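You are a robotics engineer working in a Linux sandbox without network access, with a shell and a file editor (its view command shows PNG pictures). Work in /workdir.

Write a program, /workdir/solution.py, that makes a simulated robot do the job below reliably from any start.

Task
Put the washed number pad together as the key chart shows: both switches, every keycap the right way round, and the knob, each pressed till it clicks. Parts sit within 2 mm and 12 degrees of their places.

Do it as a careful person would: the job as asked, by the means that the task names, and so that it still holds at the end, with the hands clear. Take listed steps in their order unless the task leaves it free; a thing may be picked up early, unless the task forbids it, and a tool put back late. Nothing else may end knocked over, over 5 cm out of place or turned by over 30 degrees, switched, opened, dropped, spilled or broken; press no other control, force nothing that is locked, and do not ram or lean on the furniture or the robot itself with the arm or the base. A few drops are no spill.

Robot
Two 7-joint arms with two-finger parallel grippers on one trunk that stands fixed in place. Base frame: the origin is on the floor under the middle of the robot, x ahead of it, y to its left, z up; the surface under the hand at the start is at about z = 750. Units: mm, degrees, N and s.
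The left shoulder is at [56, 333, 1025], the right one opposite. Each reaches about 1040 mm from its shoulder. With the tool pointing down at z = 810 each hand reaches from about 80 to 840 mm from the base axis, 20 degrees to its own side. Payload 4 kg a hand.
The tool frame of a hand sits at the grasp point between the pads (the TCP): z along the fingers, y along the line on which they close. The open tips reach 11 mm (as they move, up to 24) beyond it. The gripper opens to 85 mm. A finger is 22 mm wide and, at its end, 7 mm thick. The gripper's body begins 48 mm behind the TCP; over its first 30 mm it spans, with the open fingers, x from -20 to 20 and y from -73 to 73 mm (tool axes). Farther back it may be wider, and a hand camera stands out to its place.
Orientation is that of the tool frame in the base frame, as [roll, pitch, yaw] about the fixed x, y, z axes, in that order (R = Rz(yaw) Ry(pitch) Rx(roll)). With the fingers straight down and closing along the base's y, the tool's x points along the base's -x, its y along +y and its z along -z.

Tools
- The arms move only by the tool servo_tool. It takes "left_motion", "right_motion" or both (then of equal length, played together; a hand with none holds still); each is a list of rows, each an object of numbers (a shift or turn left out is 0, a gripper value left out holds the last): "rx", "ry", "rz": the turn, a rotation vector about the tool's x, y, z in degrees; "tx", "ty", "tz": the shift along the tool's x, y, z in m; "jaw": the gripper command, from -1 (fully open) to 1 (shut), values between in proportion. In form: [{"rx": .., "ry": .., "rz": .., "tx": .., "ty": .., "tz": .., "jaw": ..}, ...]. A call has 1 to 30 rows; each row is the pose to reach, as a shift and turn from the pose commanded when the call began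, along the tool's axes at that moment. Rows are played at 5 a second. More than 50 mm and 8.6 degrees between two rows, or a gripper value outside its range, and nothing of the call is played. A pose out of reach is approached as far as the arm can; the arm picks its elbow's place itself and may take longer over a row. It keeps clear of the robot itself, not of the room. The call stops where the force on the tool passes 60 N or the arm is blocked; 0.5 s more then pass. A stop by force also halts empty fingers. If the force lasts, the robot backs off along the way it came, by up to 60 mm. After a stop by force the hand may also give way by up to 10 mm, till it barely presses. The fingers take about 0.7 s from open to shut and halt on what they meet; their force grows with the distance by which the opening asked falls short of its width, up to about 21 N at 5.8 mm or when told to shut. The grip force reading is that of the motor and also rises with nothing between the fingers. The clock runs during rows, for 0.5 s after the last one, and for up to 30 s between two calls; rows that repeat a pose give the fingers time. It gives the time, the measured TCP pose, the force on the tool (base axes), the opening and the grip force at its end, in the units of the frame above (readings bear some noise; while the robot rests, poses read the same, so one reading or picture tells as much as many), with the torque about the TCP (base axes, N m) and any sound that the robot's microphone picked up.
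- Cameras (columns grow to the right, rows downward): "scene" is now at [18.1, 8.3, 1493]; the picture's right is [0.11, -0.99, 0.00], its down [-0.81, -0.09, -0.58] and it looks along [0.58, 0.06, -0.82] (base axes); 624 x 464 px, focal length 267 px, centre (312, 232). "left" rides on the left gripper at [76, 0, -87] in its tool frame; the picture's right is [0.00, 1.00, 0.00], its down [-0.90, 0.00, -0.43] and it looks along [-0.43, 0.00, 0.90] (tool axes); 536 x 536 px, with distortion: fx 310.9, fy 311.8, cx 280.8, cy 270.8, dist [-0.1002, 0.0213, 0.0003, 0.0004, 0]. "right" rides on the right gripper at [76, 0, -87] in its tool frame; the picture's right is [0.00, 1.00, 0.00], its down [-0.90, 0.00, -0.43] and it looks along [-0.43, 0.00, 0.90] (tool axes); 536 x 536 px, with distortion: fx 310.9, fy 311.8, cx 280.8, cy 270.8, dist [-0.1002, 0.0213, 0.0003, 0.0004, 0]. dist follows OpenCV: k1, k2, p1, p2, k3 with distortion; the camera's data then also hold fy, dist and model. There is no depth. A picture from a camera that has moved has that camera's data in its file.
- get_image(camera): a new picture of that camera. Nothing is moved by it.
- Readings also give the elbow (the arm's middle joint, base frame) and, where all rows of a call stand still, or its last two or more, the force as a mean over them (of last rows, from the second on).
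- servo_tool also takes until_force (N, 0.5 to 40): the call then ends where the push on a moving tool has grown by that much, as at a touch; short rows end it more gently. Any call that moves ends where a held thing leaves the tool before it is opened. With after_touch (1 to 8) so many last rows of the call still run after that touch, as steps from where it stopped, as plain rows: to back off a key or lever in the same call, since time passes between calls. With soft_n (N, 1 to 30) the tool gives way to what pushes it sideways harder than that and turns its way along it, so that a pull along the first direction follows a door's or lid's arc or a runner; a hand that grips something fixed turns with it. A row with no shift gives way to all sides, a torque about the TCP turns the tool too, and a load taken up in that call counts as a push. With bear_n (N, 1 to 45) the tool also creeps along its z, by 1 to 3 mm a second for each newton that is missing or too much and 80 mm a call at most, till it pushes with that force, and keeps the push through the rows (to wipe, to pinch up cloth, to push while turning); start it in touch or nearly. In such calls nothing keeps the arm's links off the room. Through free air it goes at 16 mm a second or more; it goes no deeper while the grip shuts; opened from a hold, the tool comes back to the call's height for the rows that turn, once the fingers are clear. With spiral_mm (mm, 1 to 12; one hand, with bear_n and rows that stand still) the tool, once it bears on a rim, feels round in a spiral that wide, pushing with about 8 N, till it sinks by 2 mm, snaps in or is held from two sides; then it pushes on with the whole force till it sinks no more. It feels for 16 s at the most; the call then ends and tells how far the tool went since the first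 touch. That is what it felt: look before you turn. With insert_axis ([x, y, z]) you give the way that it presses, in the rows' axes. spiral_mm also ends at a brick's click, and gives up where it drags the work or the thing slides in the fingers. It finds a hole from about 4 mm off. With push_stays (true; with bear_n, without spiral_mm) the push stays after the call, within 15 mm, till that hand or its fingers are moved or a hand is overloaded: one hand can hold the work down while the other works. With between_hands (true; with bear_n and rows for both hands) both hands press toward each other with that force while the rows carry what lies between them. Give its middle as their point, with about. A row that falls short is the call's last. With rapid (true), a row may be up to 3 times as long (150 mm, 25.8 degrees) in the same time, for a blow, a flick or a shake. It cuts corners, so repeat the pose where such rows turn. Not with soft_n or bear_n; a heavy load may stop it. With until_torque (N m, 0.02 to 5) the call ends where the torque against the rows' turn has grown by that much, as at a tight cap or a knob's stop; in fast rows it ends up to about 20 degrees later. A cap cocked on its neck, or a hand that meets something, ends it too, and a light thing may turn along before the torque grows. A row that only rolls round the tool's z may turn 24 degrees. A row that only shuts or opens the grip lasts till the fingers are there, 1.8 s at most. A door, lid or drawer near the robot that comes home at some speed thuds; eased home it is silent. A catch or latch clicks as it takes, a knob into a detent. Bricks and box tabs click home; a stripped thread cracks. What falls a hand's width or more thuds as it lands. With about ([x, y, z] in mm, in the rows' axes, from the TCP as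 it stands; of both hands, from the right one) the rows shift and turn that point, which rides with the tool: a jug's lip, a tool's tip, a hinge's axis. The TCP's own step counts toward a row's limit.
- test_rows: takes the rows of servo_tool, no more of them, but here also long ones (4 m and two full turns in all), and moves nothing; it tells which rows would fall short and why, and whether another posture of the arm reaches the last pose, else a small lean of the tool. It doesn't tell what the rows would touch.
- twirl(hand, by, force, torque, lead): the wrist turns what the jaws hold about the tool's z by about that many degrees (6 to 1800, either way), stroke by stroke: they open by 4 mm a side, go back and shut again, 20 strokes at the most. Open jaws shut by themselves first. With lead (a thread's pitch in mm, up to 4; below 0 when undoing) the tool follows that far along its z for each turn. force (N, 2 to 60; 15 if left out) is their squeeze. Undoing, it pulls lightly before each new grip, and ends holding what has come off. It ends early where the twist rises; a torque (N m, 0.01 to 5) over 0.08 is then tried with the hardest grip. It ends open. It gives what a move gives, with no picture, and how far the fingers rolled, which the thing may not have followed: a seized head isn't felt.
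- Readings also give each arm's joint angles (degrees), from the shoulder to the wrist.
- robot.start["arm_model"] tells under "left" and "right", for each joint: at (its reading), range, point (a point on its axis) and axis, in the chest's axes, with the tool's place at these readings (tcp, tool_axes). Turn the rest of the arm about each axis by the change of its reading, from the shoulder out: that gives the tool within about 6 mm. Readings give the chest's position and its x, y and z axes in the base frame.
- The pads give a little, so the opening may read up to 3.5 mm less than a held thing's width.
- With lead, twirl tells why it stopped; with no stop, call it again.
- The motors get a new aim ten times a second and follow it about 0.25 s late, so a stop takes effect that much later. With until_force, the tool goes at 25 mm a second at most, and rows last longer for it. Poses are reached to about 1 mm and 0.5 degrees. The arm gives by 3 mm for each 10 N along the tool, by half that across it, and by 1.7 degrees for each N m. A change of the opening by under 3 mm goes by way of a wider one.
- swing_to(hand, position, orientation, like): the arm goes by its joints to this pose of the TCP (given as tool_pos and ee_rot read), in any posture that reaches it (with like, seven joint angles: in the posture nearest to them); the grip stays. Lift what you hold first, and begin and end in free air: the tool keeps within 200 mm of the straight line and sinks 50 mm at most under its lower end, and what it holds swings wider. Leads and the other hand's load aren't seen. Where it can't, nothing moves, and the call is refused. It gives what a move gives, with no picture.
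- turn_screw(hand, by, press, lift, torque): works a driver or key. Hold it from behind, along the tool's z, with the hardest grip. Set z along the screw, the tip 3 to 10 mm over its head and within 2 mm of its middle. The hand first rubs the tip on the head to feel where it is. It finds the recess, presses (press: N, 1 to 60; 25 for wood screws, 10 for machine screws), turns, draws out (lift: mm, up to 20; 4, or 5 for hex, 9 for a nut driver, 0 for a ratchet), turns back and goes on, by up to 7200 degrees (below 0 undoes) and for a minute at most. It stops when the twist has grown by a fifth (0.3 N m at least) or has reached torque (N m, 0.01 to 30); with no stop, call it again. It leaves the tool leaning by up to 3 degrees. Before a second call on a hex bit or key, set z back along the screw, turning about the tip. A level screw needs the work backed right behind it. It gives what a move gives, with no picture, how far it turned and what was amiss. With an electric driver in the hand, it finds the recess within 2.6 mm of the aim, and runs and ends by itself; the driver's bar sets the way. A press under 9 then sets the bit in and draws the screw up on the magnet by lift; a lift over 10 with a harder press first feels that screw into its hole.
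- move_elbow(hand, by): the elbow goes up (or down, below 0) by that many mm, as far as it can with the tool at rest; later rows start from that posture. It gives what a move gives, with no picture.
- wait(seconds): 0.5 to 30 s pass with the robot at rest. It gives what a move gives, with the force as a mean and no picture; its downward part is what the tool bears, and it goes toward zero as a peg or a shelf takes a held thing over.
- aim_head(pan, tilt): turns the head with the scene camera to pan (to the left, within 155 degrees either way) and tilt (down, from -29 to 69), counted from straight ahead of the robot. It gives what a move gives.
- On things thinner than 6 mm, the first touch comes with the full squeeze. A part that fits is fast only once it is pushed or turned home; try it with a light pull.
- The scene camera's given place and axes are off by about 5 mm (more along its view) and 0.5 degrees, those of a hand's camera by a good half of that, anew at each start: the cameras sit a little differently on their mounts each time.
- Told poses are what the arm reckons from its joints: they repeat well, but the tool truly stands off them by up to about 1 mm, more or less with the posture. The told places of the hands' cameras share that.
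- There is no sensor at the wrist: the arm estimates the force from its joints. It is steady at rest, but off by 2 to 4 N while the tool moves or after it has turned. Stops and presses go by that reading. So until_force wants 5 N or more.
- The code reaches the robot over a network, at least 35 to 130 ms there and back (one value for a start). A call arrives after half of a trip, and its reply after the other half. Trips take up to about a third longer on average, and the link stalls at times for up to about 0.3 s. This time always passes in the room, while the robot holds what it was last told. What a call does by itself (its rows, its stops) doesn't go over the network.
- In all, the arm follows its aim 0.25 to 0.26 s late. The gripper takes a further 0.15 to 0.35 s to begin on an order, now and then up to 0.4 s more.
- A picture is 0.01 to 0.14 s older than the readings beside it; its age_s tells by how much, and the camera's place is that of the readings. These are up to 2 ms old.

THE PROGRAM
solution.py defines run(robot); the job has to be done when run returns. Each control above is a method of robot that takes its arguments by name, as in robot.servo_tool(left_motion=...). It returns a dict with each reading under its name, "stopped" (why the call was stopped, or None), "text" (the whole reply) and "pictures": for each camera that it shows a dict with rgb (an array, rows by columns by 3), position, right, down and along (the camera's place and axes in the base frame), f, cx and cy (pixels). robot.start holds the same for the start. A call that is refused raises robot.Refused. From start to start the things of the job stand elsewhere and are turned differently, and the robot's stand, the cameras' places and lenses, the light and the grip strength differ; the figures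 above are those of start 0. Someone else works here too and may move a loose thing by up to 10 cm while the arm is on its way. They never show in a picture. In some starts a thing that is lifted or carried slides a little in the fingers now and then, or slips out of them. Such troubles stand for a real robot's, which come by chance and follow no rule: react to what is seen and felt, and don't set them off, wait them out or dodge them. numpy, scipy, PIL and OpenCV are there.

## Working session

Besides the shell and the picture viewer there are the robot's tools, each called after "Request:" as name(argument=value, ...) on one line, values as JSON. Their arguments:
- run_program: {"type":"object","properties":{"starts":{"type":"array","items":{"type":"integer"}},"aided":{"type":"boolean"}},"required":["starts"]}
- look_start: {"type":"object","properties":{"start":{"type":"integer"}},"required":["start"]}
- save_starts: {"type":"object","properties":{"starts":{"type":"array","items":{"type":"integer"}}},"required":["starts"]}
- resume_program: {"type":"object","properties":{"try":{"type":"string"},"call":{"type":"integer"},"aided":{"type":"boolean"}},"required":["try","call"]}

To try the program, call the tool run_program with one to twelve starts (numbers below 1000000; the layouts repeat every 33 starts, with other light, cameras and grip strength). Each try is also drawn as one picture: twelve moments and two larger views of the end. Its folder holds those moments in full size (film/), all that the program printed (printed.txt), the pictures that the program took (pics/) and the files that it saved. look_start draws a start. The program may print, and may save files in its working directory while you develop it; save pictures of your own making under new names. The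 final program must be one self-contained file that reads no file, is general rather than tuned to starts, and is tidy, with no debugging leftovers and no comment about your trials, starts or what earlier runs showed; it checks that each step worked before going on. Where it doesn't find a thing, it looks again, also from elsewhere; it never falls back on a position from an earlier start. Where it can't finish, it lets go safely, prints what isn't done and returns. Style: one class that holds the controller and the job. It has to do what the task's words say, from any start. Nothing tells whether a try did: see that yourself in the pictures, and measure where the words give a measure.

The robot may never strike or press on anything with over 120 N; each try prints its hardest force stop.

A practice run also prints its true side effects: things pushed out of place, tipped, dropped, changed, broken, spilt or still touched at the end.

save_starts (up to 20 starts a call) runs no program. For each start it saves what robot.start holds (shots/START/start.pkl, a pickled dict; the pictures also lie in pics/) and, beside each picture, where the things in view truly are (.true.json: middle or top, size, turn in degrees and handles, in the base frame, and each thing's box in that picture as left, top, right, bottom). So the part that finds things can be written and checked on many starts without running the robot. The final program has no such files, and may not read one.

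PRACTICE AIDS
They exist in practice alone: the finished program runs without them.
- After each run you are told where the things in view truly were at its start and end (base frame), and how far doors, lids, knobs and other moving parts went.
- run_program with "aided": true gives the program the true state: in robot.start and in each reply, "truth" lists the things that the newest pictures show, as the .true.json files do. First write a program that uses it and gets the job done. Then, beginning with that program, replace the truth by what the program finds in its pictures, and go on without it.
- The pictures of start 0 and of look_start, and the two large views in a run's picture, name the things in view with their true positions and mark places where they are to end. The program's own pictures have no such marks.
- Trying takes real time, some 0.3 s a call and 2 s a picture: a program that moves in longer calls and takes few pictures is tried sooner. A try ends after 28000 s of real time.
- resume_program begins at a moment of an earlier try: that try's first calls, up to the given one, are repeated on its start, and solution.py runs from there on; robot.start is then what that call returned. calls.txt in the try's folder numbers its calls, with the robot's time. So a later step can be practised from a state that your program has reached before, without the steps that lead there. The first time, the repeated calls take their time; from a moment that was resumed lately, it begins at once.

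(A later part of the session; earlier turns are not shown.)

Request:
run_program(starts=[0,2,14], aided=true)

```text
start 0: the program ran to its end; ended at 874 s after 654 calls; force stops 0; side effects: none; picture: runs/012_start0/film.png
truly, at the start (base frame, mm): number pad middle [585.0, 46.0, 763.0], turned -87.0 degrees; loose key switch middle [642.0, -42.0, 758.0], turned -72.0 degrees; loose key switch middle [536.0, -85.0, 758.0], turned -88.0 degrees; lock keycap middle [629.0, 229.0, 755.0], turned 150.0 degrees; divide keycap middle [647.0, 169.0, 755.0], turned -57.0 degrees; times keycap middle [436.0, -23.0, 755.0], turned 116.0 degrees; minus keycap middle [596.0, 181.0, 755.0], turned -80.0 degrees; seven keycap middle [420.0, 134.0, 755.0], turned -76.0 degrees; eight keycap middle [496.0, 291.0, 755.0], turned 84.0 degrees; nine keycap middle [486.0, -40.0, 755.0], turned -171.0 degrees; plus keycap middle [430.0, -165.0, 755.0], turned 18.0 degrees; four keycap middle [420.0, 195.0, 755.0], turned -82.0 degrees; five keycap middle [587.0, -58.0, 755.0], turned -79.0 degrees; six keycap middle [458.0, 168.0, 755.0], turned -165.0 degrees; one keycap middle [425.0, -71.0, 755.0], turned 49.0 degrees; two keycap middle [498.0, 167.0, 755.0], turned 53.0 degrees
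truly, at the end (base frame, mm): number pad middle [585.0, 45.0, 763.0], turned -87.0 degrees; lock keycap middle [609.0, 75.0, 779.0], turned -88.0 degrees; divide keycap middle [610.0, 56.0, 778.0], turned -92.0 degrees; times keycap middle [611.0, 37.0, 777.0], turned -88.0 degrees; minus keycap middle [612.0, 18.0, 778.0], turned -87.0 degrees; seven keycap middle [589.0, 74.0, 778.0], turned -88.0 degrees; eight keycap middle [591.0, 55.0, 778.0], turned -87.0 degrees; nine keycap middle [592.0, 36.0, 778.0], turned -88.0 degrees; plus keycap middle [430.0, -165.0, 755.0], turned 18.0 degrees; four keycap middle [570.0, 73.0, 778.0], turned -87.0 degrees; five keycap middle [572.0, 54.0, 777.0], turned -87.0 degrees; six keycap middle [572.0, 35.0, 778.0], turned -87.0 degrees; one keycap middle [551.0, 72.0, 778.0], turned -87.0 degrees; two keycap middle [552.0, 53.0, 778.0], turned -87.0 degrees; three keycap middle [553.0, 34.0, 778.0], turned -87.0 degrees; enter keycap middle [545.0, 14.0, 778.0], turned -87.0 degrees
Not done: [('Num', 'Num'), ('+', '+'), ('5', '5')]

start 2: the program ran to its end; ended at 999 s after 766 calls; force stops 0; side effects: none; picture: runs/012_start2/film.png
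truly, at the start (base frame, mm): number pad middle [635.0, -39.0, 763.0], turned -94.0 degrees; loose key switch middle [659.0, -143.0, 758.0], turned 153.0 degrees; loose key switch middle [510.0, -168.0, 758.0], turned -76.0 degrees; lock keycap middle [540.0, 47.0, 755.0], turned -23.0 degrees; divide keycap middle [706.0, 190.0, 755.0], turned -166.0 degrees; times keycap middle [499.0, -117.0, 755.0], turned -102.0 degrees; minus keycap middle [669.0, 68.0, 755.0], turned 171.0 degrees; seven keycap middle [584.0, 148.0, 755.0], turned -64.0 degrees; eight keycap middle [467.0, 76.0, 755.0], turned 35.0 degrees; nine keycap middle [614.0, -143.0, 755.0], turned -154.0 degrees; plus keycap middle [475.0, -237.0, 755.0], turned -112.0 degrees; four keycap middle [544.0, 118.0, 755.0], turned 5.0 degrees; five keycap middle [758.0, -62.0, 755.0], turned -172.0 degrees; six keycap middle [612.0, 72.0, 755.0], turned -91.0 degrees; one keycap middle [565.0, -115.0, 755.0], turned 168.0 degrees; two keycap middle [624.0, 116.0, 755.0], turned 158.0 degrees
truly, at the end (base frame, mm): loose key switch middle [510.0, -168.0, 758.0], turned -76.0 degrees; enter keycap middle [522.0, -354.0, 755.0], turned 160.0 degrees; key chart middle [650.0, -321.0, 865.0], turned -91.0 degrees; blue parts tray middle [820.0, -220.0, 759.0], turned -87.0 degrees
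truly, parts that move: top spares cabinet drawer slides from 0 (shut) to 355 (open) mm: 0 at the start, 0 to 0 on the way, 0 at the end; silver laptop lid turns from 0 (shut) to 130 (open) degrees: -0 at the start, -0 to -0 on the way, -0 at the end; bit case lid turns from 0 (shut) to 180 (open) degrees: 180 at the start, 180 to 180 on the way, 180 at the end; tweezers leg turns from 0 (shut) to 5 (open) degrees: -0 at the start, -0 to -0 on the way, -0 at the end; dryer power switch slides from 0 (shut) to 9 (open) mm: -0 at the start, -0 to -0 on the way, -0 at the end; dryer heat switch slides from 0 (shut) to 9 (open) mm: -0 at the start, -0 to -0 on the way, -0 at the end; socket box switch turns from -12 (shut) to 12 (open) degrees: 12 at the start, 12 to 12 on the way, 12 at the end
^^^^^^^^^^^^^^^^^^^^^^^^
  File "solution.py", line 670, in follow
    self.servo(rows, **options)
    ~~~~~~~~~~^^^^^^^^^^^^^^^^^
  File "solution.py", line 655, in servo
    self.state.update(self.robot.servo_tool(**{self.hand + "_motion": rows}, **options))
                      ~~~~~~~~~~~~~~~~~~~~~^^^^^^^^^^^^^^^^^^^^^^^^^^^^^^^^^^^^^^^^^^^^
  File "solution.py", line 1142, in f
    if _N[0]>1100 or len(_LOG)>220 or _t.time()-_T0>1800: raise RuntimeError('practice cap')
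                                                          ^^^^^^^^^^^^^^^^^^^^^^^^^^^^^^^^^^
RuntimeError: practice cap

start 14: the program ran to its end; ended at 1170 s after 900 calls; force stops 0; side effects: none; picture: runs/012_start14/film.png
truly, at the start (base frame, mm): number pad middle [719.0, 54.0, 763.0], turned -86.0 degrees; loose key switch middle [766.0, -64.0, 758.0], turned 67.0 degrees; loose key switch middle [562.0, -143.0, 758.0], turned -23.0 degrees; lock keycap middle [797.0, 201.0, 755.0], turned 169.0 degrees; divide keycap middle [665.0, 246.0, 755.0], turned -107.0 degrees; times keycap middle [575.0, -69.0, 755.0], turned -164.0 degrees; seven keycap middle [620.0, 146.0, 755.0], turned 24.0 degrees; eight keycap middle [574.0, 167.0, 755.0], turned 14.0 degrees; nine keycap middle [591.0, -15.0, 755.0], turned -179.0 degrees; plus keycap middle [585.0, -205.0, 755.0], turned -142.0 degrees; four keycap middle [629.0, 206.0, 755.0], turned -85.0 degrees; five keycap middle [884.0, 85.0, 755.0], turned 48.0 degrees; one keycap middle [686.0, -80.0, 755.0], turned -135.0 degrees; two keycap middle [740.0, 203.0, 755.0], turned -155.0 degrees; three keycap middle [747.0, 275.0, 755.0], turned 12.0 degrees; enter keycap middle [611.0, -328.0, 755.0], turned -50.0 degrees
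truly, at the end (base frame, mm): number pad middle [721.0, 53.0, 763.0], turned -87.0 degrees; lock keycap middle [745.0, 83.0, 778.0], turned -87.0 degrees; divide keycap middle [746.0, 64.0, 778.0], turned -91.0 degrees; times keycap middle [747.0, 45.0, 777.0], turned -84.0 degrees; minus keycap middle [748.0, 26.0, 778.0], turned -92.0 degrees; seven keycap middle [726.0, 82.0, 778.0], turned -87.0 degrees; eight keycap middle [727.0, 63.0, 778.0], turned -85.0 degrees; nine keycap middle [728.0, 44.0, 777.0], turned -82.0 degrees; plus keycap middle [720.0, 24.0, 777.0], turned -91.0 degrees; four keycap middle [707.0, 81.0, 778.0], turned -86.0 degrees; six keycap middle [709.0, 43.0, 778.0], turned -88.0 degrees; one keycap middle [688.0, 80.0, 778.0], turned -86.0 degrees; two keycap middle [689.0, 61.0, 778.0], turned -90.0 degrees; three keycap middle [690.0, 42.0, 778.0], turned -86.0 degrees; enter keycap middle [682.0, 22.0, 778.0], turned -90.0 degrees; zero keycap middle [669.0, 69.0, 778.0], turned -87.0 degrees
truly, parts that move: silver laptop lid turns from 0 (shut) to 130 (open) degrees: -0 at the start, -0 to -0 on the way, -0 at the end; bit case lid turns from 0 (shut) to 180 (open) degrees: 180 at the start, 180 to 180 on the way, 180 at the end; dryer heat switch slides from 0 (shut) to 9 (open) mm: -0 at the start, -0 to -0 on the way, -0 at the end; dryer power switch slides from 0 (shut) to 9 (open) mm: -0 at the start, -0 to -0 on the way, -0 at the end
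^^^^^^^^^^^^^^^^^^^^^^^^
  File "solution.py", line 670, in follow
    self.servo(rows, **options)
    ~~~~~~~~~~^^^^^^^^^^^^^^^^^
  File "solution.py", line 655, in servo
    self.state.update(self.robot.servo_tool(**{self.hand + "_motion": rows}, **options))
                      ~~~~~~~~~~~~~~~~~~~~~^^^^^^^^^^^^^^^^^^^^^^^^^^^^^^^^^^^^^^^^^^^^
  File "solution.py", line 1142, in f
    if _N[0]>1100 or len(_LOG)>220 or _t.time()-_T0>1800: raise RuntimeError('practice cap')
                                                          ^^^^^^^^^^^^^^^^^^^^^^^^^^^^^^^^^^
RuntimeError: practice cap
```

```bash
cd /workdir; ls; wc -l src/*.py dev/wrap.py; cat src/p5_job.py
```

```text
build.sh
dev
pics
runs
shots
solution.py
src
start0
v
  220 src/p1_geom.py
  125 src/p2_fit.py
  200 src/p3_see.py
   61 src/p4_arm.py
  521 src/p5_job.py
   33 dev/wrap.py
 1160 total


# ---------------------------------------------------------------- the job

# Each step puts a kind of part on a site; the stages follow the chart's order.
STAGES = ([("switch", "Num"), ("switch", "Enter")], [(key, key) for key in CHART], [("knob", "knob")])
CARRY = TABLE + PLATE + 22      # a carried part's underside stays this high
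CLOSE = 240.0                   # from nearer than this, legends are read for certain


def habit_of(kind):
    """How high a part is gripped, how high over the plate it is let go and sits, and how hard it is pressed."""
    grip, release, seat, force = {"switch": (7, -2, -5, 32), "knob": (4, 4, 0, 22)}.get(kind, (4, None, 6, 16))
    return SimpleNamespace(grip=grip, release=release, seat=seat, force=force)


def middle_of(part):
    return apply(part.pose, (0, 0, size_of(part.kind)[2] / 2))


class Setback(Exception):
    """A step did not work out and has to be begun anew."""


class NumberPadJob:
    """Holds the controller and all that is known about the table, and does the job."""

    def __init__(self, robot):
        self.robot = robot
        self.state = dict(robot.start)
        self.mounts = dict.fromkeys(HANDS, NOMINAL_MOUNT)
        self.hand = "left"          # the hand at work; the other one is parked
        self.clicked = False
        self.pad = self.chart = self.work_area = None
        self.loose = []             # the parts that lie about; their kind is None where it isn't known
        self.bare = set()           # places where the cloth was seen to be bare
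        self.done = []

    # ------------------------------------------------------------ moving

    def tool(self):
        turn = Rotation.from_euler("xyz", self.state[self.hand + "_ee_rot"], degrees=True)
        return pose(self.state[self.hand + "_tool_pos"], turn.as_rotvec(degrees=True))

    def opening(self):
        return self.state[self.hand + "_width"]

    def servo(self, rows, **options):
        self.state.update(self.robot.servo_tool(**{self.hand + "_motion": rows}, **options))
        for line in self.state["text"].splitlines():
            if line.startswith("heard") and ("snap" in line or "pop" in line):
                self.clicked = line.rfind("snap") > line.rfind("pop")

    def follow(self, poses, opening=None, **options):
        """Leads the tool through these poses; tells whether it got to the last one."""
        start = self.tool()
        for first in range(0, len(poses), 20):
            part, rows = poses[first:first + 20], []
            for step in (inv(start) @ p for p in part):
                values = np.r_[step[:3, 3] / 1000, turn_of(step)].tolist()
                rows.append(dict(zip(("tx", "ty", "tz", "rx", "ry", "rz"), values)))
            if opening is not None:
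                rows[0]["jaw"] = 1 - opening / 42.5
            self.servo(rows, **options)
            start = part[-1]
            short = inv(start) @ self.tool()
            if self.state["stopped"] or np.linalg.norm(short[:3, 3]) > 8 or np.linalg.norm(turn_of(short)) > 4:
                return False
        return True

    def line(self, start, goal, step):
        way = between(self.hand, start, goal, np.linspace(0, 1, 9))
        turn = max(np.linalg.norm(turn_of(inv(a) @ b)) for a, b in zip(way, way[1:]))
        n = int(max(np.linalg.norm((goal - start)[:3, 3]) / step, turn)) + 1
        return between(self.hand, start, goal, np.linspace(0, 1, n + 1)[1:])

    def move(self, goal, step=20, opening=None, **options):
        return self.follow(self.line(self.tool(), goal, step), opening, **options)

    def jaw(self, opening):
        self.servo([{"jaw": 1 - opening / 42.5}])

    def margin(self, hand, tool):
        """Above zero where the arm reaches this pose and keeps clear of the table and the chart."""
        balls, radii = apply(tool, HAND_BALLS[:, :3]), HAND_BALLS[:, 3]
        margin = min(posture(hand, tool)[1], (balls[:, 2] - radii).min() - TABLE - 34)
        if self.chart is None:
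            return margin
        x, y, z = apply(inv(self.chart), np.vstack([balls, tool[:3, 3]])).T
        cos, sin = np.cos(np.radians(CHART_SLOPE)), np.sin(np.radians(CHART_SLOPE))
        before = np.max([z * cos - y * sin, y - CHART_SIZE[1] * cos, z - CHART_SIZE[1] * sin], 0)
        gaps = np.hypot(np.maximum(before, 0), np.maximum(abs(x) - CHART_SIZE[0] / 2, 0))
        return min(margin, (gaps - np.r_[radii, 18]).min() - 10)

    def travel(self, goal, step=45, opening=None):
        """Takes the raised hand to a pose, round or over the chart where it stands in the way."""
        start = self.tool()
        thirds = between(self.hand, start, goal, (0.15, 0.85))
        least = min(0, self.margin(self.hand, start) - 2)
        for detour in ((0, 0, 0), (-60, 0, 0), (-60, 60, 0), (-140, 0, 0), (-140, 60, 60), (-240, 0, 0), (-80, 0, 240)):
            stops = [start] + [pose(detour) @ p for p in thirds if any(detour)] + [goal]
            poses = [p for a, b in zip(stops, stops[1:]) for p in self.line(a, b, step)]
            if min(self.margin(self.hand, p) for p in poses) > least:
                return self.follow(poses + [goal], opening)
        raise Setback("no free way for the arm")

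    def rise(self, height=CARRY + 8):
        """Lifts the fingertips to this height, if they are lower."""
        lacking = height - lowest_tip(self.tool())
        return lacking < 1 or self.move(raised(self.tool(), lacking))

    def park(self):
        """Takes the hand up and aside, and brings the arm into its home posture."""
        side = HANDS[self.hand]
        home = hand_pose(400, 560 * side, 1060, 170 * side)
        self.rise()
        if self.tool()[2, 3] < 1040:
            try:
                self.travel(home)
            except Setback:
                self.rise(TABLE + 150)
        like = np.array([-34 * side, 14, 0, 88, 0, 78, 44])
        if apart(self.tool(), home) > 20 or abs(like - self.state[self.hand + "_joint angles"]).max() > 45:
            angles = Rotation.from_matrix(home[:3, :3]).as_euler("xyz", degrees=True)
            self.state.update(self.robot.swing_to(hand=self.hand, position=home[:3, 3].tolist(),
                                                  orientation=angles.tolist(), like=like.tolist()))
        if apart(self.tool(), home) > 20:
            raise Setback("the arm does not get out of the way")

    def use(self, hand):
        if hand != self.hand:
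            self.park()
            self.hand = hand

    # ------------------------------------------------------------ looking

    def picture(self, camera):
        return self.robot.get_image(camera=camera)["pictures"][camera]

    def view(self):
        return view_of(self.picture(self.hand), self.tool(), self.mounts[self.hand], self.opening())

    def aim(self, target, distance, hands=HANDS, facing=None, opening=None):
        """Brings a hand camera over a point; tells whether that could be done."""
        options = []
        for hand, yaw, tilt in product(hands, range(0, 360, 30), (-40, -25, -10, 5, 20)):
            tool = hand_pose(*target, yaw, tilt) @ pose((0.15 * distance - 76, 0, 87 - distance))
            cost = abs(tilt + 10) + 30 * (hand != self.hand)
            cost += abs(wrap(yaw - (yaw_of(self.tool() @ DOWN) if facing is None else facing))) / 8
            if self.margin(hand, tool) > 0:
                options.append((cost, hand, tool))
        if not options:
            return False
        _, hand, tool = min(options, key=lambda o: o[0])
        self.use(hand)
        self.rise()
        return self.travel(tool, opening=opening)

    def overview(self):
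        """Finds the chart and gives the likely places of the pad, from the head's camera."""
        for self.hand in HANDS:
            self.park()
        for pan, tilt in ((-8, 52), (-25, 46), (12, 58)):
            self.robot.aim_head(pan=pan, tilt=tilt)
            view = view_of(self.picture("scene"))
            chart, pads = find_chart(view), find_pads(view)
            if chart is not None and pads:
                self.chart = chart
                return pads
        raise Setback("the pad or the chart is not in sight")

    def pad_model(self):
        model = [case_solid(), shaft_solid()]
        if ("knob", "knob") in self.done:
            model[1] = placed(solid_of("knob"), flat(*SITES["knob"], habit_of("knob").seat))
        for key in CHART:
            if ("switch", key) in self.done or ("switch", key) not in STAGES[0]:
                model.append(placed(solid_of("switch", True), flat(*SITES[key], habit_of("switch").seat)))
            if (key, key) in self.done:
                cap = placed(solid_of(key), flat(*SITES[key], habit_of(key).seat))
                tint = "cream" if key in "0123456789." else "blue" if key == "Enter" else "grey"
                model[-1] = model[-1] + [(corners, tint + shade) for corners, shade in cap]
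        return model

    def fit_pad(self, view, guess, held=None, blurs=(2, 2, 1, 0, 0)):
        """Updates the pad's pose from a picture; tells whether the pad showed near the guess."""
        model = self.pad_model()
        if held:
            model.append([(corners, "skip") for corners, _ in placed(solid_of(held.kind), inv(guess) @ held.pose)])
        for _ in range(4):
            found = fit(view, model, guess, (4, 4, 1, 0, 0, 3), blurs, tile=24, fine=3, level=3 + len(self.done) / 2)
            moved, guess = np.abs(apply(inv(guess) @ found.pose, rect(60, 90, 0)) - rect(60, 90, 0)).max(), found.pose
            if moved < 0.7:
                break
        NOTE('pad', six(guess), found.misfit, found.shown)
        if found.misfit > 0.42 or found.shown < 0.2 or abs(guess[2, 3] - TABLE - PLATE) > 4:
            return False
        self.pad = guess
        return True

    def spot_pad(self, view):
        guesses = (guess @ flat(0, 0, 0, yaw) for guess in find_pads(view) for yaw in (0, 180))
        return any(self.fit_pad(view, guess, blurs=(6, 5, 4, 3, 2, 1, 0)) for guess in guesses)

    def find_pad(self):
        if self.aim(self.pad[:3, 3], 340, [self.hand]) and self.spot_pad(self.view()):
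            return
        if not any(self.aim(guess[:3, 3], 340) and self.spot_pad(self.view()) for guess in self.overview()):
            raise Setback("the pad is not in sight")

    def get_bearings(self):
        """Looks the table over with both hands, and learns from their fingers where their cameras sit."""
        self.pad, views = self.overview()[0], []
        for hand, side in HANDS.items():
            shots = []
            for x, y in ((-90, 250), (90, 230), (60, 30), (-90, 60)):
                if self.aim(self.pad[:3, 3] + (x, y * side, -PLATE), 320, [hand], 180, 85):
                    shots.append((self.picture(hand), self.tool()))
            self.mounts[hand], plainness = mount_of([picture for picture, _ in shots] + [self.robot.start["pictures"][hand]])
            NOTE('mount', hand, self.mounts[hand][:3, 3], plainness, len(shots))
            if plainness < 0.1:
                raise Setback("a hand camera does not show its fingers")
            views += [view_of(picture, tool, self.mounts[hand], 85) for picture, tool in shots]
        views.sort(key=lambda view: apart(view.camera, self.pad))
        if not any(self.spot_pad(view) for view in views[:3]):
            self.find_pad()
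        for view in views:
            self.take_in(view)
        places = [part.pose[:2, 3] for part in self.loose if part.kind] + [*apply(self.pad, rect(200, 200, 0))[:, :2]]
        self.work_area = cv2.convexHull(np.float32(places))
        NOTE('loose', [(p.kind, *p.pose[:2, 3].round().tolist(), round(yaw_of(p.pose))) for p in self.loose])

    def take_in(self, view, anew=None):
        """Brings the list of loose parts up to date with a picture; the part `anew` is measured in any case."""
        eye = view.camera[:3, 3]
        points = patch((*np.round(eye[:2], -1), TABLE + 7), round(1.15 * (eye[2] - TABLE), -1), 1)
        odd, shown = oddness(view, points)
        bare = cv2.erode((shown & (cv2.blur(odd, (5, 5)) < 0.12)).astype(np.uint8), disc(57), borderValue=0)
        self.bare |= set(map(tuple, points[::10, ::10, :2][bare[::10, ::10] > 0]))
        gone = cv2.erode((shown & (odd < 0.08)).astype(np.uint8), disc(9), borderValue=0)
        for part in list(self.loose):
            col, row = np.clip(middle_of(part) - points[0, 0], 0, len(points) - 1)[:2].astype(int)
            if part is anew or gone[row, col]:
                self.forget(part)
        for point in (points[i] for i in spots(odd, shown)):
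            distance = np.linalg.norm(point - eye) ** 2 / (eye[2] - point[2])
            sight = point + np.outer((0, 12, 25), eye - point) / (eye[2] - point[2])
            if gap_to(sight, self.pad, PAD_SIZE).min() < 3 or np.hypot(*(point - eye)[:2]) > 1.1 * (eye[2] - TABLE):
                continue
            if gap_to(point, self.chart @ flat(0, 150, 0), (CHART_SIZE[0], 300)) < 8:
                continue
            known = [part for part in self.loose if np.hypot(*(middle_of(part) - point)[:2]) < 14]
            if any(part.distance < 1.1 * distance and part.kind for part in known):
                continue
            part = upright_part(view, *point[:2])
            if part or not known or distance < CLOSE:
                part = part or SimpleNamespace(kind=None, pose=flat(*point[:2], TABLE))
                part.distance = distance
                self.forget(*known)
                self.loose.append(part)

    def forget(self, *parts):
        self.loose = [part for part in self.loose if not any(part is other for other in parts)]

    def search(self, kinds, round_):
        """Looks for parts that are missing: closely at what is doubtful, then over the whole table again."""
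        def found():
            return any(part.kind in kinds for part in self.loose)

        def due(kind):
            return sum(step[0] == kind and step not in self.done for stage in STAGES for step in stage)

        places = [(x, y) for y in (400, 240, 80, -80, -240, -400) for x in (-150, 0, 150)]
        for place in [None] + places:
            if place and self.aim(self.pad[:3, 3] + (*place, -PLATE), 280, facing=90 * round_, opening=85):
                self.take_in(self.view())
            for part in list(self.loose):
                doubtful = sum(other.kind == part.kind for other in self.loose) > due(part.kind)
                near = cv2.pointPolygonTest(self.work_area, part.pose[:2, 3].tolist(), True) > -110
                if not found() and doubtful and near and part.distance > CLOSE and any(part is p for p in self.loose):
                    if self.aim(part.pose[:3, 3], 185, opening=60):
                        self.take_in(self.view(), part)
            if found():
                return
        raise Setback("not found")

    # ------------------------------------------------------------ planning

    def site(self, site, height=0.0):
        return self.pad @ flat(*SITES[site], height)

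    def crowding(self, part, tool, opening):
        """By how much the open fingers come too near to other things."""
        fingers = apply(tool, grid((-11, 0, 11), np.outer((-1, 1), opening / 2 + np.array([0, 8])).ravel(), FINGERTIP))
        gaps = [gap_to(fingers, other.pose, size_of(other.kind)).min() for other in self.loose if other is not part]
        return max(0, 4 - min(gaps + [gap_to(fingers, self.pad, PAD_SIZE).min() - 8]))

    def grips(self, part, site):
        """The ways to pick up an upright part, the best first; `direct` ones also reach its site."""
        place, habit, found = part.pose, habit_of(part.kind), []
        if part.kind == "switch":
            place = flat(*place[:3, 3], yaw_of(self.pad) + wrap(yaw_of(inv(self.pad) @ place), 180))
        if part.kind == "knob":
            place = flat(*place[:3, 3], yaw_of(self.pad))
        for hand, side, tilt in product(HANDS, range(0, 360, 30 if part.kind == "knob" else 90), TILTS):
            height = habit.grip - min(abs(tilt) / 10, 2)
            tool = fingers_at(place[:3, 3] + (0, 0, height), yaw_of(place) + side, tilt, 5)
            margin = min(self.margin(hand, raised(tool, dz)) for dz in (0, 45))
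            if margin > 0:
                held = inv(tool) @ place
                at_site = min(self.margin(hand, self.site(site, z) @ inv(held)) for z in (0, 25))
                width = size_of(part.kind)[side % 180 == 0]
                cost = abs(tilt) + 12 * self.crowding(part, tool, width + 9) + 6 * (hand != self.hand) + width / 5
                cost += 30 / (margin + 3) + (30 / (at_site + 3) if at_site > 0 else 60)
                found.append(SimpleNamespace(hand=hand, tool=tool, held=held, width=width, direct=at_site > 0, cost=cost))
        return sorted(found, key=lambda grip: grip.cost)

    # ------------------------------------------------------------ handling parts

    def approach(self, part, site):
        """Brings the hand over a part and measures it from there, till place and plan agree."""
        for _ in range(4):
            grips = self.grips(part, site)
            if not grips:
                raise Setback("out of reach")
            self.use(grips[0].hand)
            self.rise()
            self.travel(raised(grips[0].tool, 45), opening=grips[0].width + 14)
            self.take_in(self.view(), part)
            seen = [other for other in self.loose if other.kind == part.kind]
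            if not seen:
                break
            before, part = part, min(seen, key=lambda other: apart(other.pose, part.pose))
            if apart(before.pose, part.pose) < 12 and part.distance < CLOSE + 60:
                for grip in self.grips(part, site):
                    alike = np.linalg.norm(turn_of(inv(self.tool()) @ grip.tool)) < 25 and grip.hand == self.hand
                    if alike and grip.cost < grips[0].cost + 15:
                        return part, grip
        raise Setback("not where it was seen")

    def settle(self, goal):
        """Comes down on a pose in steps, each of which takes up the error left by the one before."""
        for height in (7, 3, 0):
            if not self.move(raised(goal, height)):
                raise Setback("the hand was stopped")

    def pick(self, part, grip):
        """Grips and lifts a part; gives its pose in the tool's frame."""
        self.move(raised(grip.tool, 16), opening=grip.width + 9)
        self.settle(grip.tool)
        if self.tool()[2, 3] > grip.tool[2, 3] + 2:
            raise Setback("something is under the fingers")
        self.jaw(0)
        NOTE('shut', six(inv(grip.tool) @ self.tool()), self.opening())
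        if not -3.5 < self.opening() - grip.width < 1:
            raise Setback("not gripped")
        held = grip.held.copy()
        held[[0, 2], 3] = (inv(self.tool()) @ grip.tool @ grip.held)[[0, 2], 3]
        self.forget(part)
        return held

    def carry(self, kind, held, goal):
        """Takes the held part to a pose over the table or the pad."""
        width, tool = self.opening(), self.tool()
        lift = max(CARRY - (tool @ held)[2, 3], 0)
        arrived = (lift < 3 or self.move(raised(tool, lift), 15)) and self.travel(goal @ inv(held), 30)
        if self.opening() < 0.4 * width or not arrived:
            place = (self.tool() @ held)[:2, 3]
            self.loose.append(SimpleNamespace(kind=None, pose=flat(*place, TABLE), distance=np.inf))
            raise Setback("lost on the way")

    def in_hand(self, view, kind, held):
        """Measures the held part: its pose, or None where it has slid in the fingers."""
        guess = self.tool() @ held
        KEEP(kind=kind, guess=guess, held=held)
        part = fit(view, [solid_of(kind)], guess, (1.5, 1.5, 0, 0, 0, 0), tile=8)
        across = abs(held[1, :3]) * 8
        tipped = fit(view, [solid_of(kind)], part.pose, (1.5, 1.5, 0, *across), (1.5, 1, 1, 0, 0), tile=8)
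        likeness, key, read = read_legend(view, guess @ flat(0, 0, size_of(kind)[2]), CHART, 3)[0]
        NOTE('held', kind, six(inv(guess) @ part.pose)[:2], part.misfit, six(inv(guess) @ tipped.pose), tipped.misfit, likeness, key, six(inv(guess) @ read)[[0, 1, 5]], self.opening())
        if apart(part.pose, guess) > 1.5 or kind in CHART and (key != kind or apart(read, guess) > 1.6):
            return None
        return part.pose

    def set_down(self, kind, held, site):
        """Puts the held part on a bare place of the table, from where it can be taken to its site."""
        now = self.tool() @ held
        places = np.array([(*p, TABLE) for p in self.bare if cv2.pointPolygonTest(self.work_area, p, True) > 0])
        room = np.min([gap_to(places, self.pad, PAD_SIZE) - 10]
                      + [gap_to(places, part.pose, size_of(part.kind)) for part in self.loose], 0)
        cost = np.linalg.norm(places - now[:3, 3], axis=1) + np.linalg.norm(places - self.pad[:3, 3], axis=1)
        for place in places[np.argsort(cost + 40 * np.maximum(42 - room, 0))][::3]:
            for yaw in (0, 90, -90, 180):
                goal = flat(*place, yaw_of(self.pad) + yaw)
                if min(self.margin(self.hand, raised(goal, dz) @ inv(held)) for dz in (0, 45)) < 3:
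                    continue
                part = SimpleNamespace(kind=kind, pose=goal, distance=np.inf)
                if any(grip.direct and grip.cost < 60 for grip in self.grips(part, site)):
                    self.carry(kind, held, raised(goal, CARRY - TABLE))
                    self.move(raised(goal, 12) @ inv(held))
                    self.move(goal @ inv(held), 3, until_force=7)
                    self.jaw(self.opening() + 10)
                    self.loose.append(part)
                    return
        raise Setback("no bare place on the table")

    def deliver(self, kind, held, site):
        """Takes the held part to its site and lets it go there; tells whether it did."""
        habit, width = habit_of(kind), self.opening()
        for _ in range(3):
            over = self.site(site, CARRY - TABLE - PLATE)
            if self.margin(self.hand, over @ inv(held)) < -3:
                return False
            self.carry(kind, held, over)
            view = self.view()
            seen = self.in_hand(view, kind, held)
            if seen is None or abs(self.opening() - width) > 0.6:
                return False
            if not self.fit_pad(view, self.pad, SimpleNamespace(kind=kind, pose=seen)):
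                self.find_pad()
            elif apart(self.site(site), over) < 8:
                break
        else:
            return False
        held = inv(self.tool()) @ seen
        goal = self.site(site) @ inv(held)
        release = habit.release or self.pad[2, 3] + habit.seat + size_of(kind)[2] + 1.1 - lowest_tip(goal)
        goal = raised(goal, release)
        if habit.release:
            self.settle(raised(goal, 3 if kind == "switch" else 7))
            self.move(goal, 2)
            NOTE('in', six(inv(self.site(site)) @ self.tool() @ held))
            if self.tool()[2, 3] > goal[2, 3] + 1.3:
                self.servo([{}] * 3, bear_n=8, spiral_mm=3)
        else:
            self.settle(goal)
        NOTE('release', six(inv(self.site(site)) @ self.tool() @ held), self.opening())
        self.jaw(self.opening() + (3.5 if kind == "switch" else 6))
        return True

    def sits(self, view, key):
        """Whether a keycap lies level and the right way round on its switch."""
        face = self.site(key, habit_of(key).seat + size_of(key)[2] + 0.7)
        KEEP(kind=key, face=face)
        likeness, read, place = read_legend(view, face, CHART, 4)[0]
        NOTE('sits', key, likeness, read, six(inv(face) @ place)[[0, 1, 5]])
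        return read == key and likeness > 0.55 and apart(place, face) < 2 and abs(yaw_of(inv(face) @ place)) < 12

    def press(self, kind, site):
        """Presses on a part with the shut fingers till it clicks."""
        habit, tool = habit_of(kind), self.tool()
        tilt = np.degrees(np.arcsin(-tool[2, 0]))
        top = fingers_at(self.site(site, habit.seat + size_of(kind)[2])[:3, 3], yaw_of(tool @ DOWN), round(tilt / 4) * 4, 8)
        self.rise(lowest_tip(top) + 9)
        self.jaw(0)
        for force in (habit.force, habit.force + 8):
            if not self.clicked:
                self.move(raised(top, 8))
                self.move(raised(top, 5))
                self.move(raised(top, -force), 3, until_force=force)
                NOTE('pressed', six(inv(top) @ self.tool()), self.clicked)
                self.move(raised(top, 14))
        if not self.clicked:
            raise Setback("no click")

    def mount_part(self, part, site):
        """One go at a step: it ends with the part seated, or put down where it is easier to take."""
        part, grip = self.approach(part, site)
        NOTE('grip', part.kind, grip.hand, six(grip.tool @ DOWN), grip.direct, grip.cost, part.misfit)
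        held = self.pick(part, grip)
        if not (grip.direct and self.deliver(part.kind, held, site)):
            self.set_down(part.kind, held, site)
            return
        if part.kind in CHART and not self.sits(self.view(), part.kind):
            raise Setback("it fell beside its switch")
        self.press(part.kind, site)
        self.done.append((part.kind, site))

    def let_go(self):
        """Opens the fingers and lifts them clear."""
        if self.opening() < 60:
            self.jaw(self.opening() + 10)
        self.rise()

    def do_stage(self, steps):
        tries = dict.fromkeys(steps, 0)
        searches = 0
        while todo := [step for step in steps if step not in self.done and tries[step] < 8]:
            options = [(min([grip.cost for grip in self.grips(part, site)] + [500]), part, (kind, site))
                       for kind, site in todo for part in self.loose if part.kind == kind]
            try:
                if options:
                    _, part, step = min(options, key=lambda o: o[0])
                    tries[step] += 1
                    self.clicked = False
                    self.mount_part(part, step[1])
                elif searches < 2:
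                    searches += 1
                    self.search({kind for kind, _ in todo}, searches)
                    searches -= 1
                else:
                    return
            except Setback as setback:
                NOTE('SETBACK', setback)
                self.let_go()

    def run(self):
        try:
            self.get_bearings()
            for steps in STAGES:
                self.do_stage(steps)
        except Setback as setback:
            print("Stopped:", setback)
        self.let_go()
        self.park()
        missing = [step for steps in STAGES for step in steps if step not in self.done]
        print("Not done:", missing)


def run(robot):
    NumberPadJob(robot).run()
```

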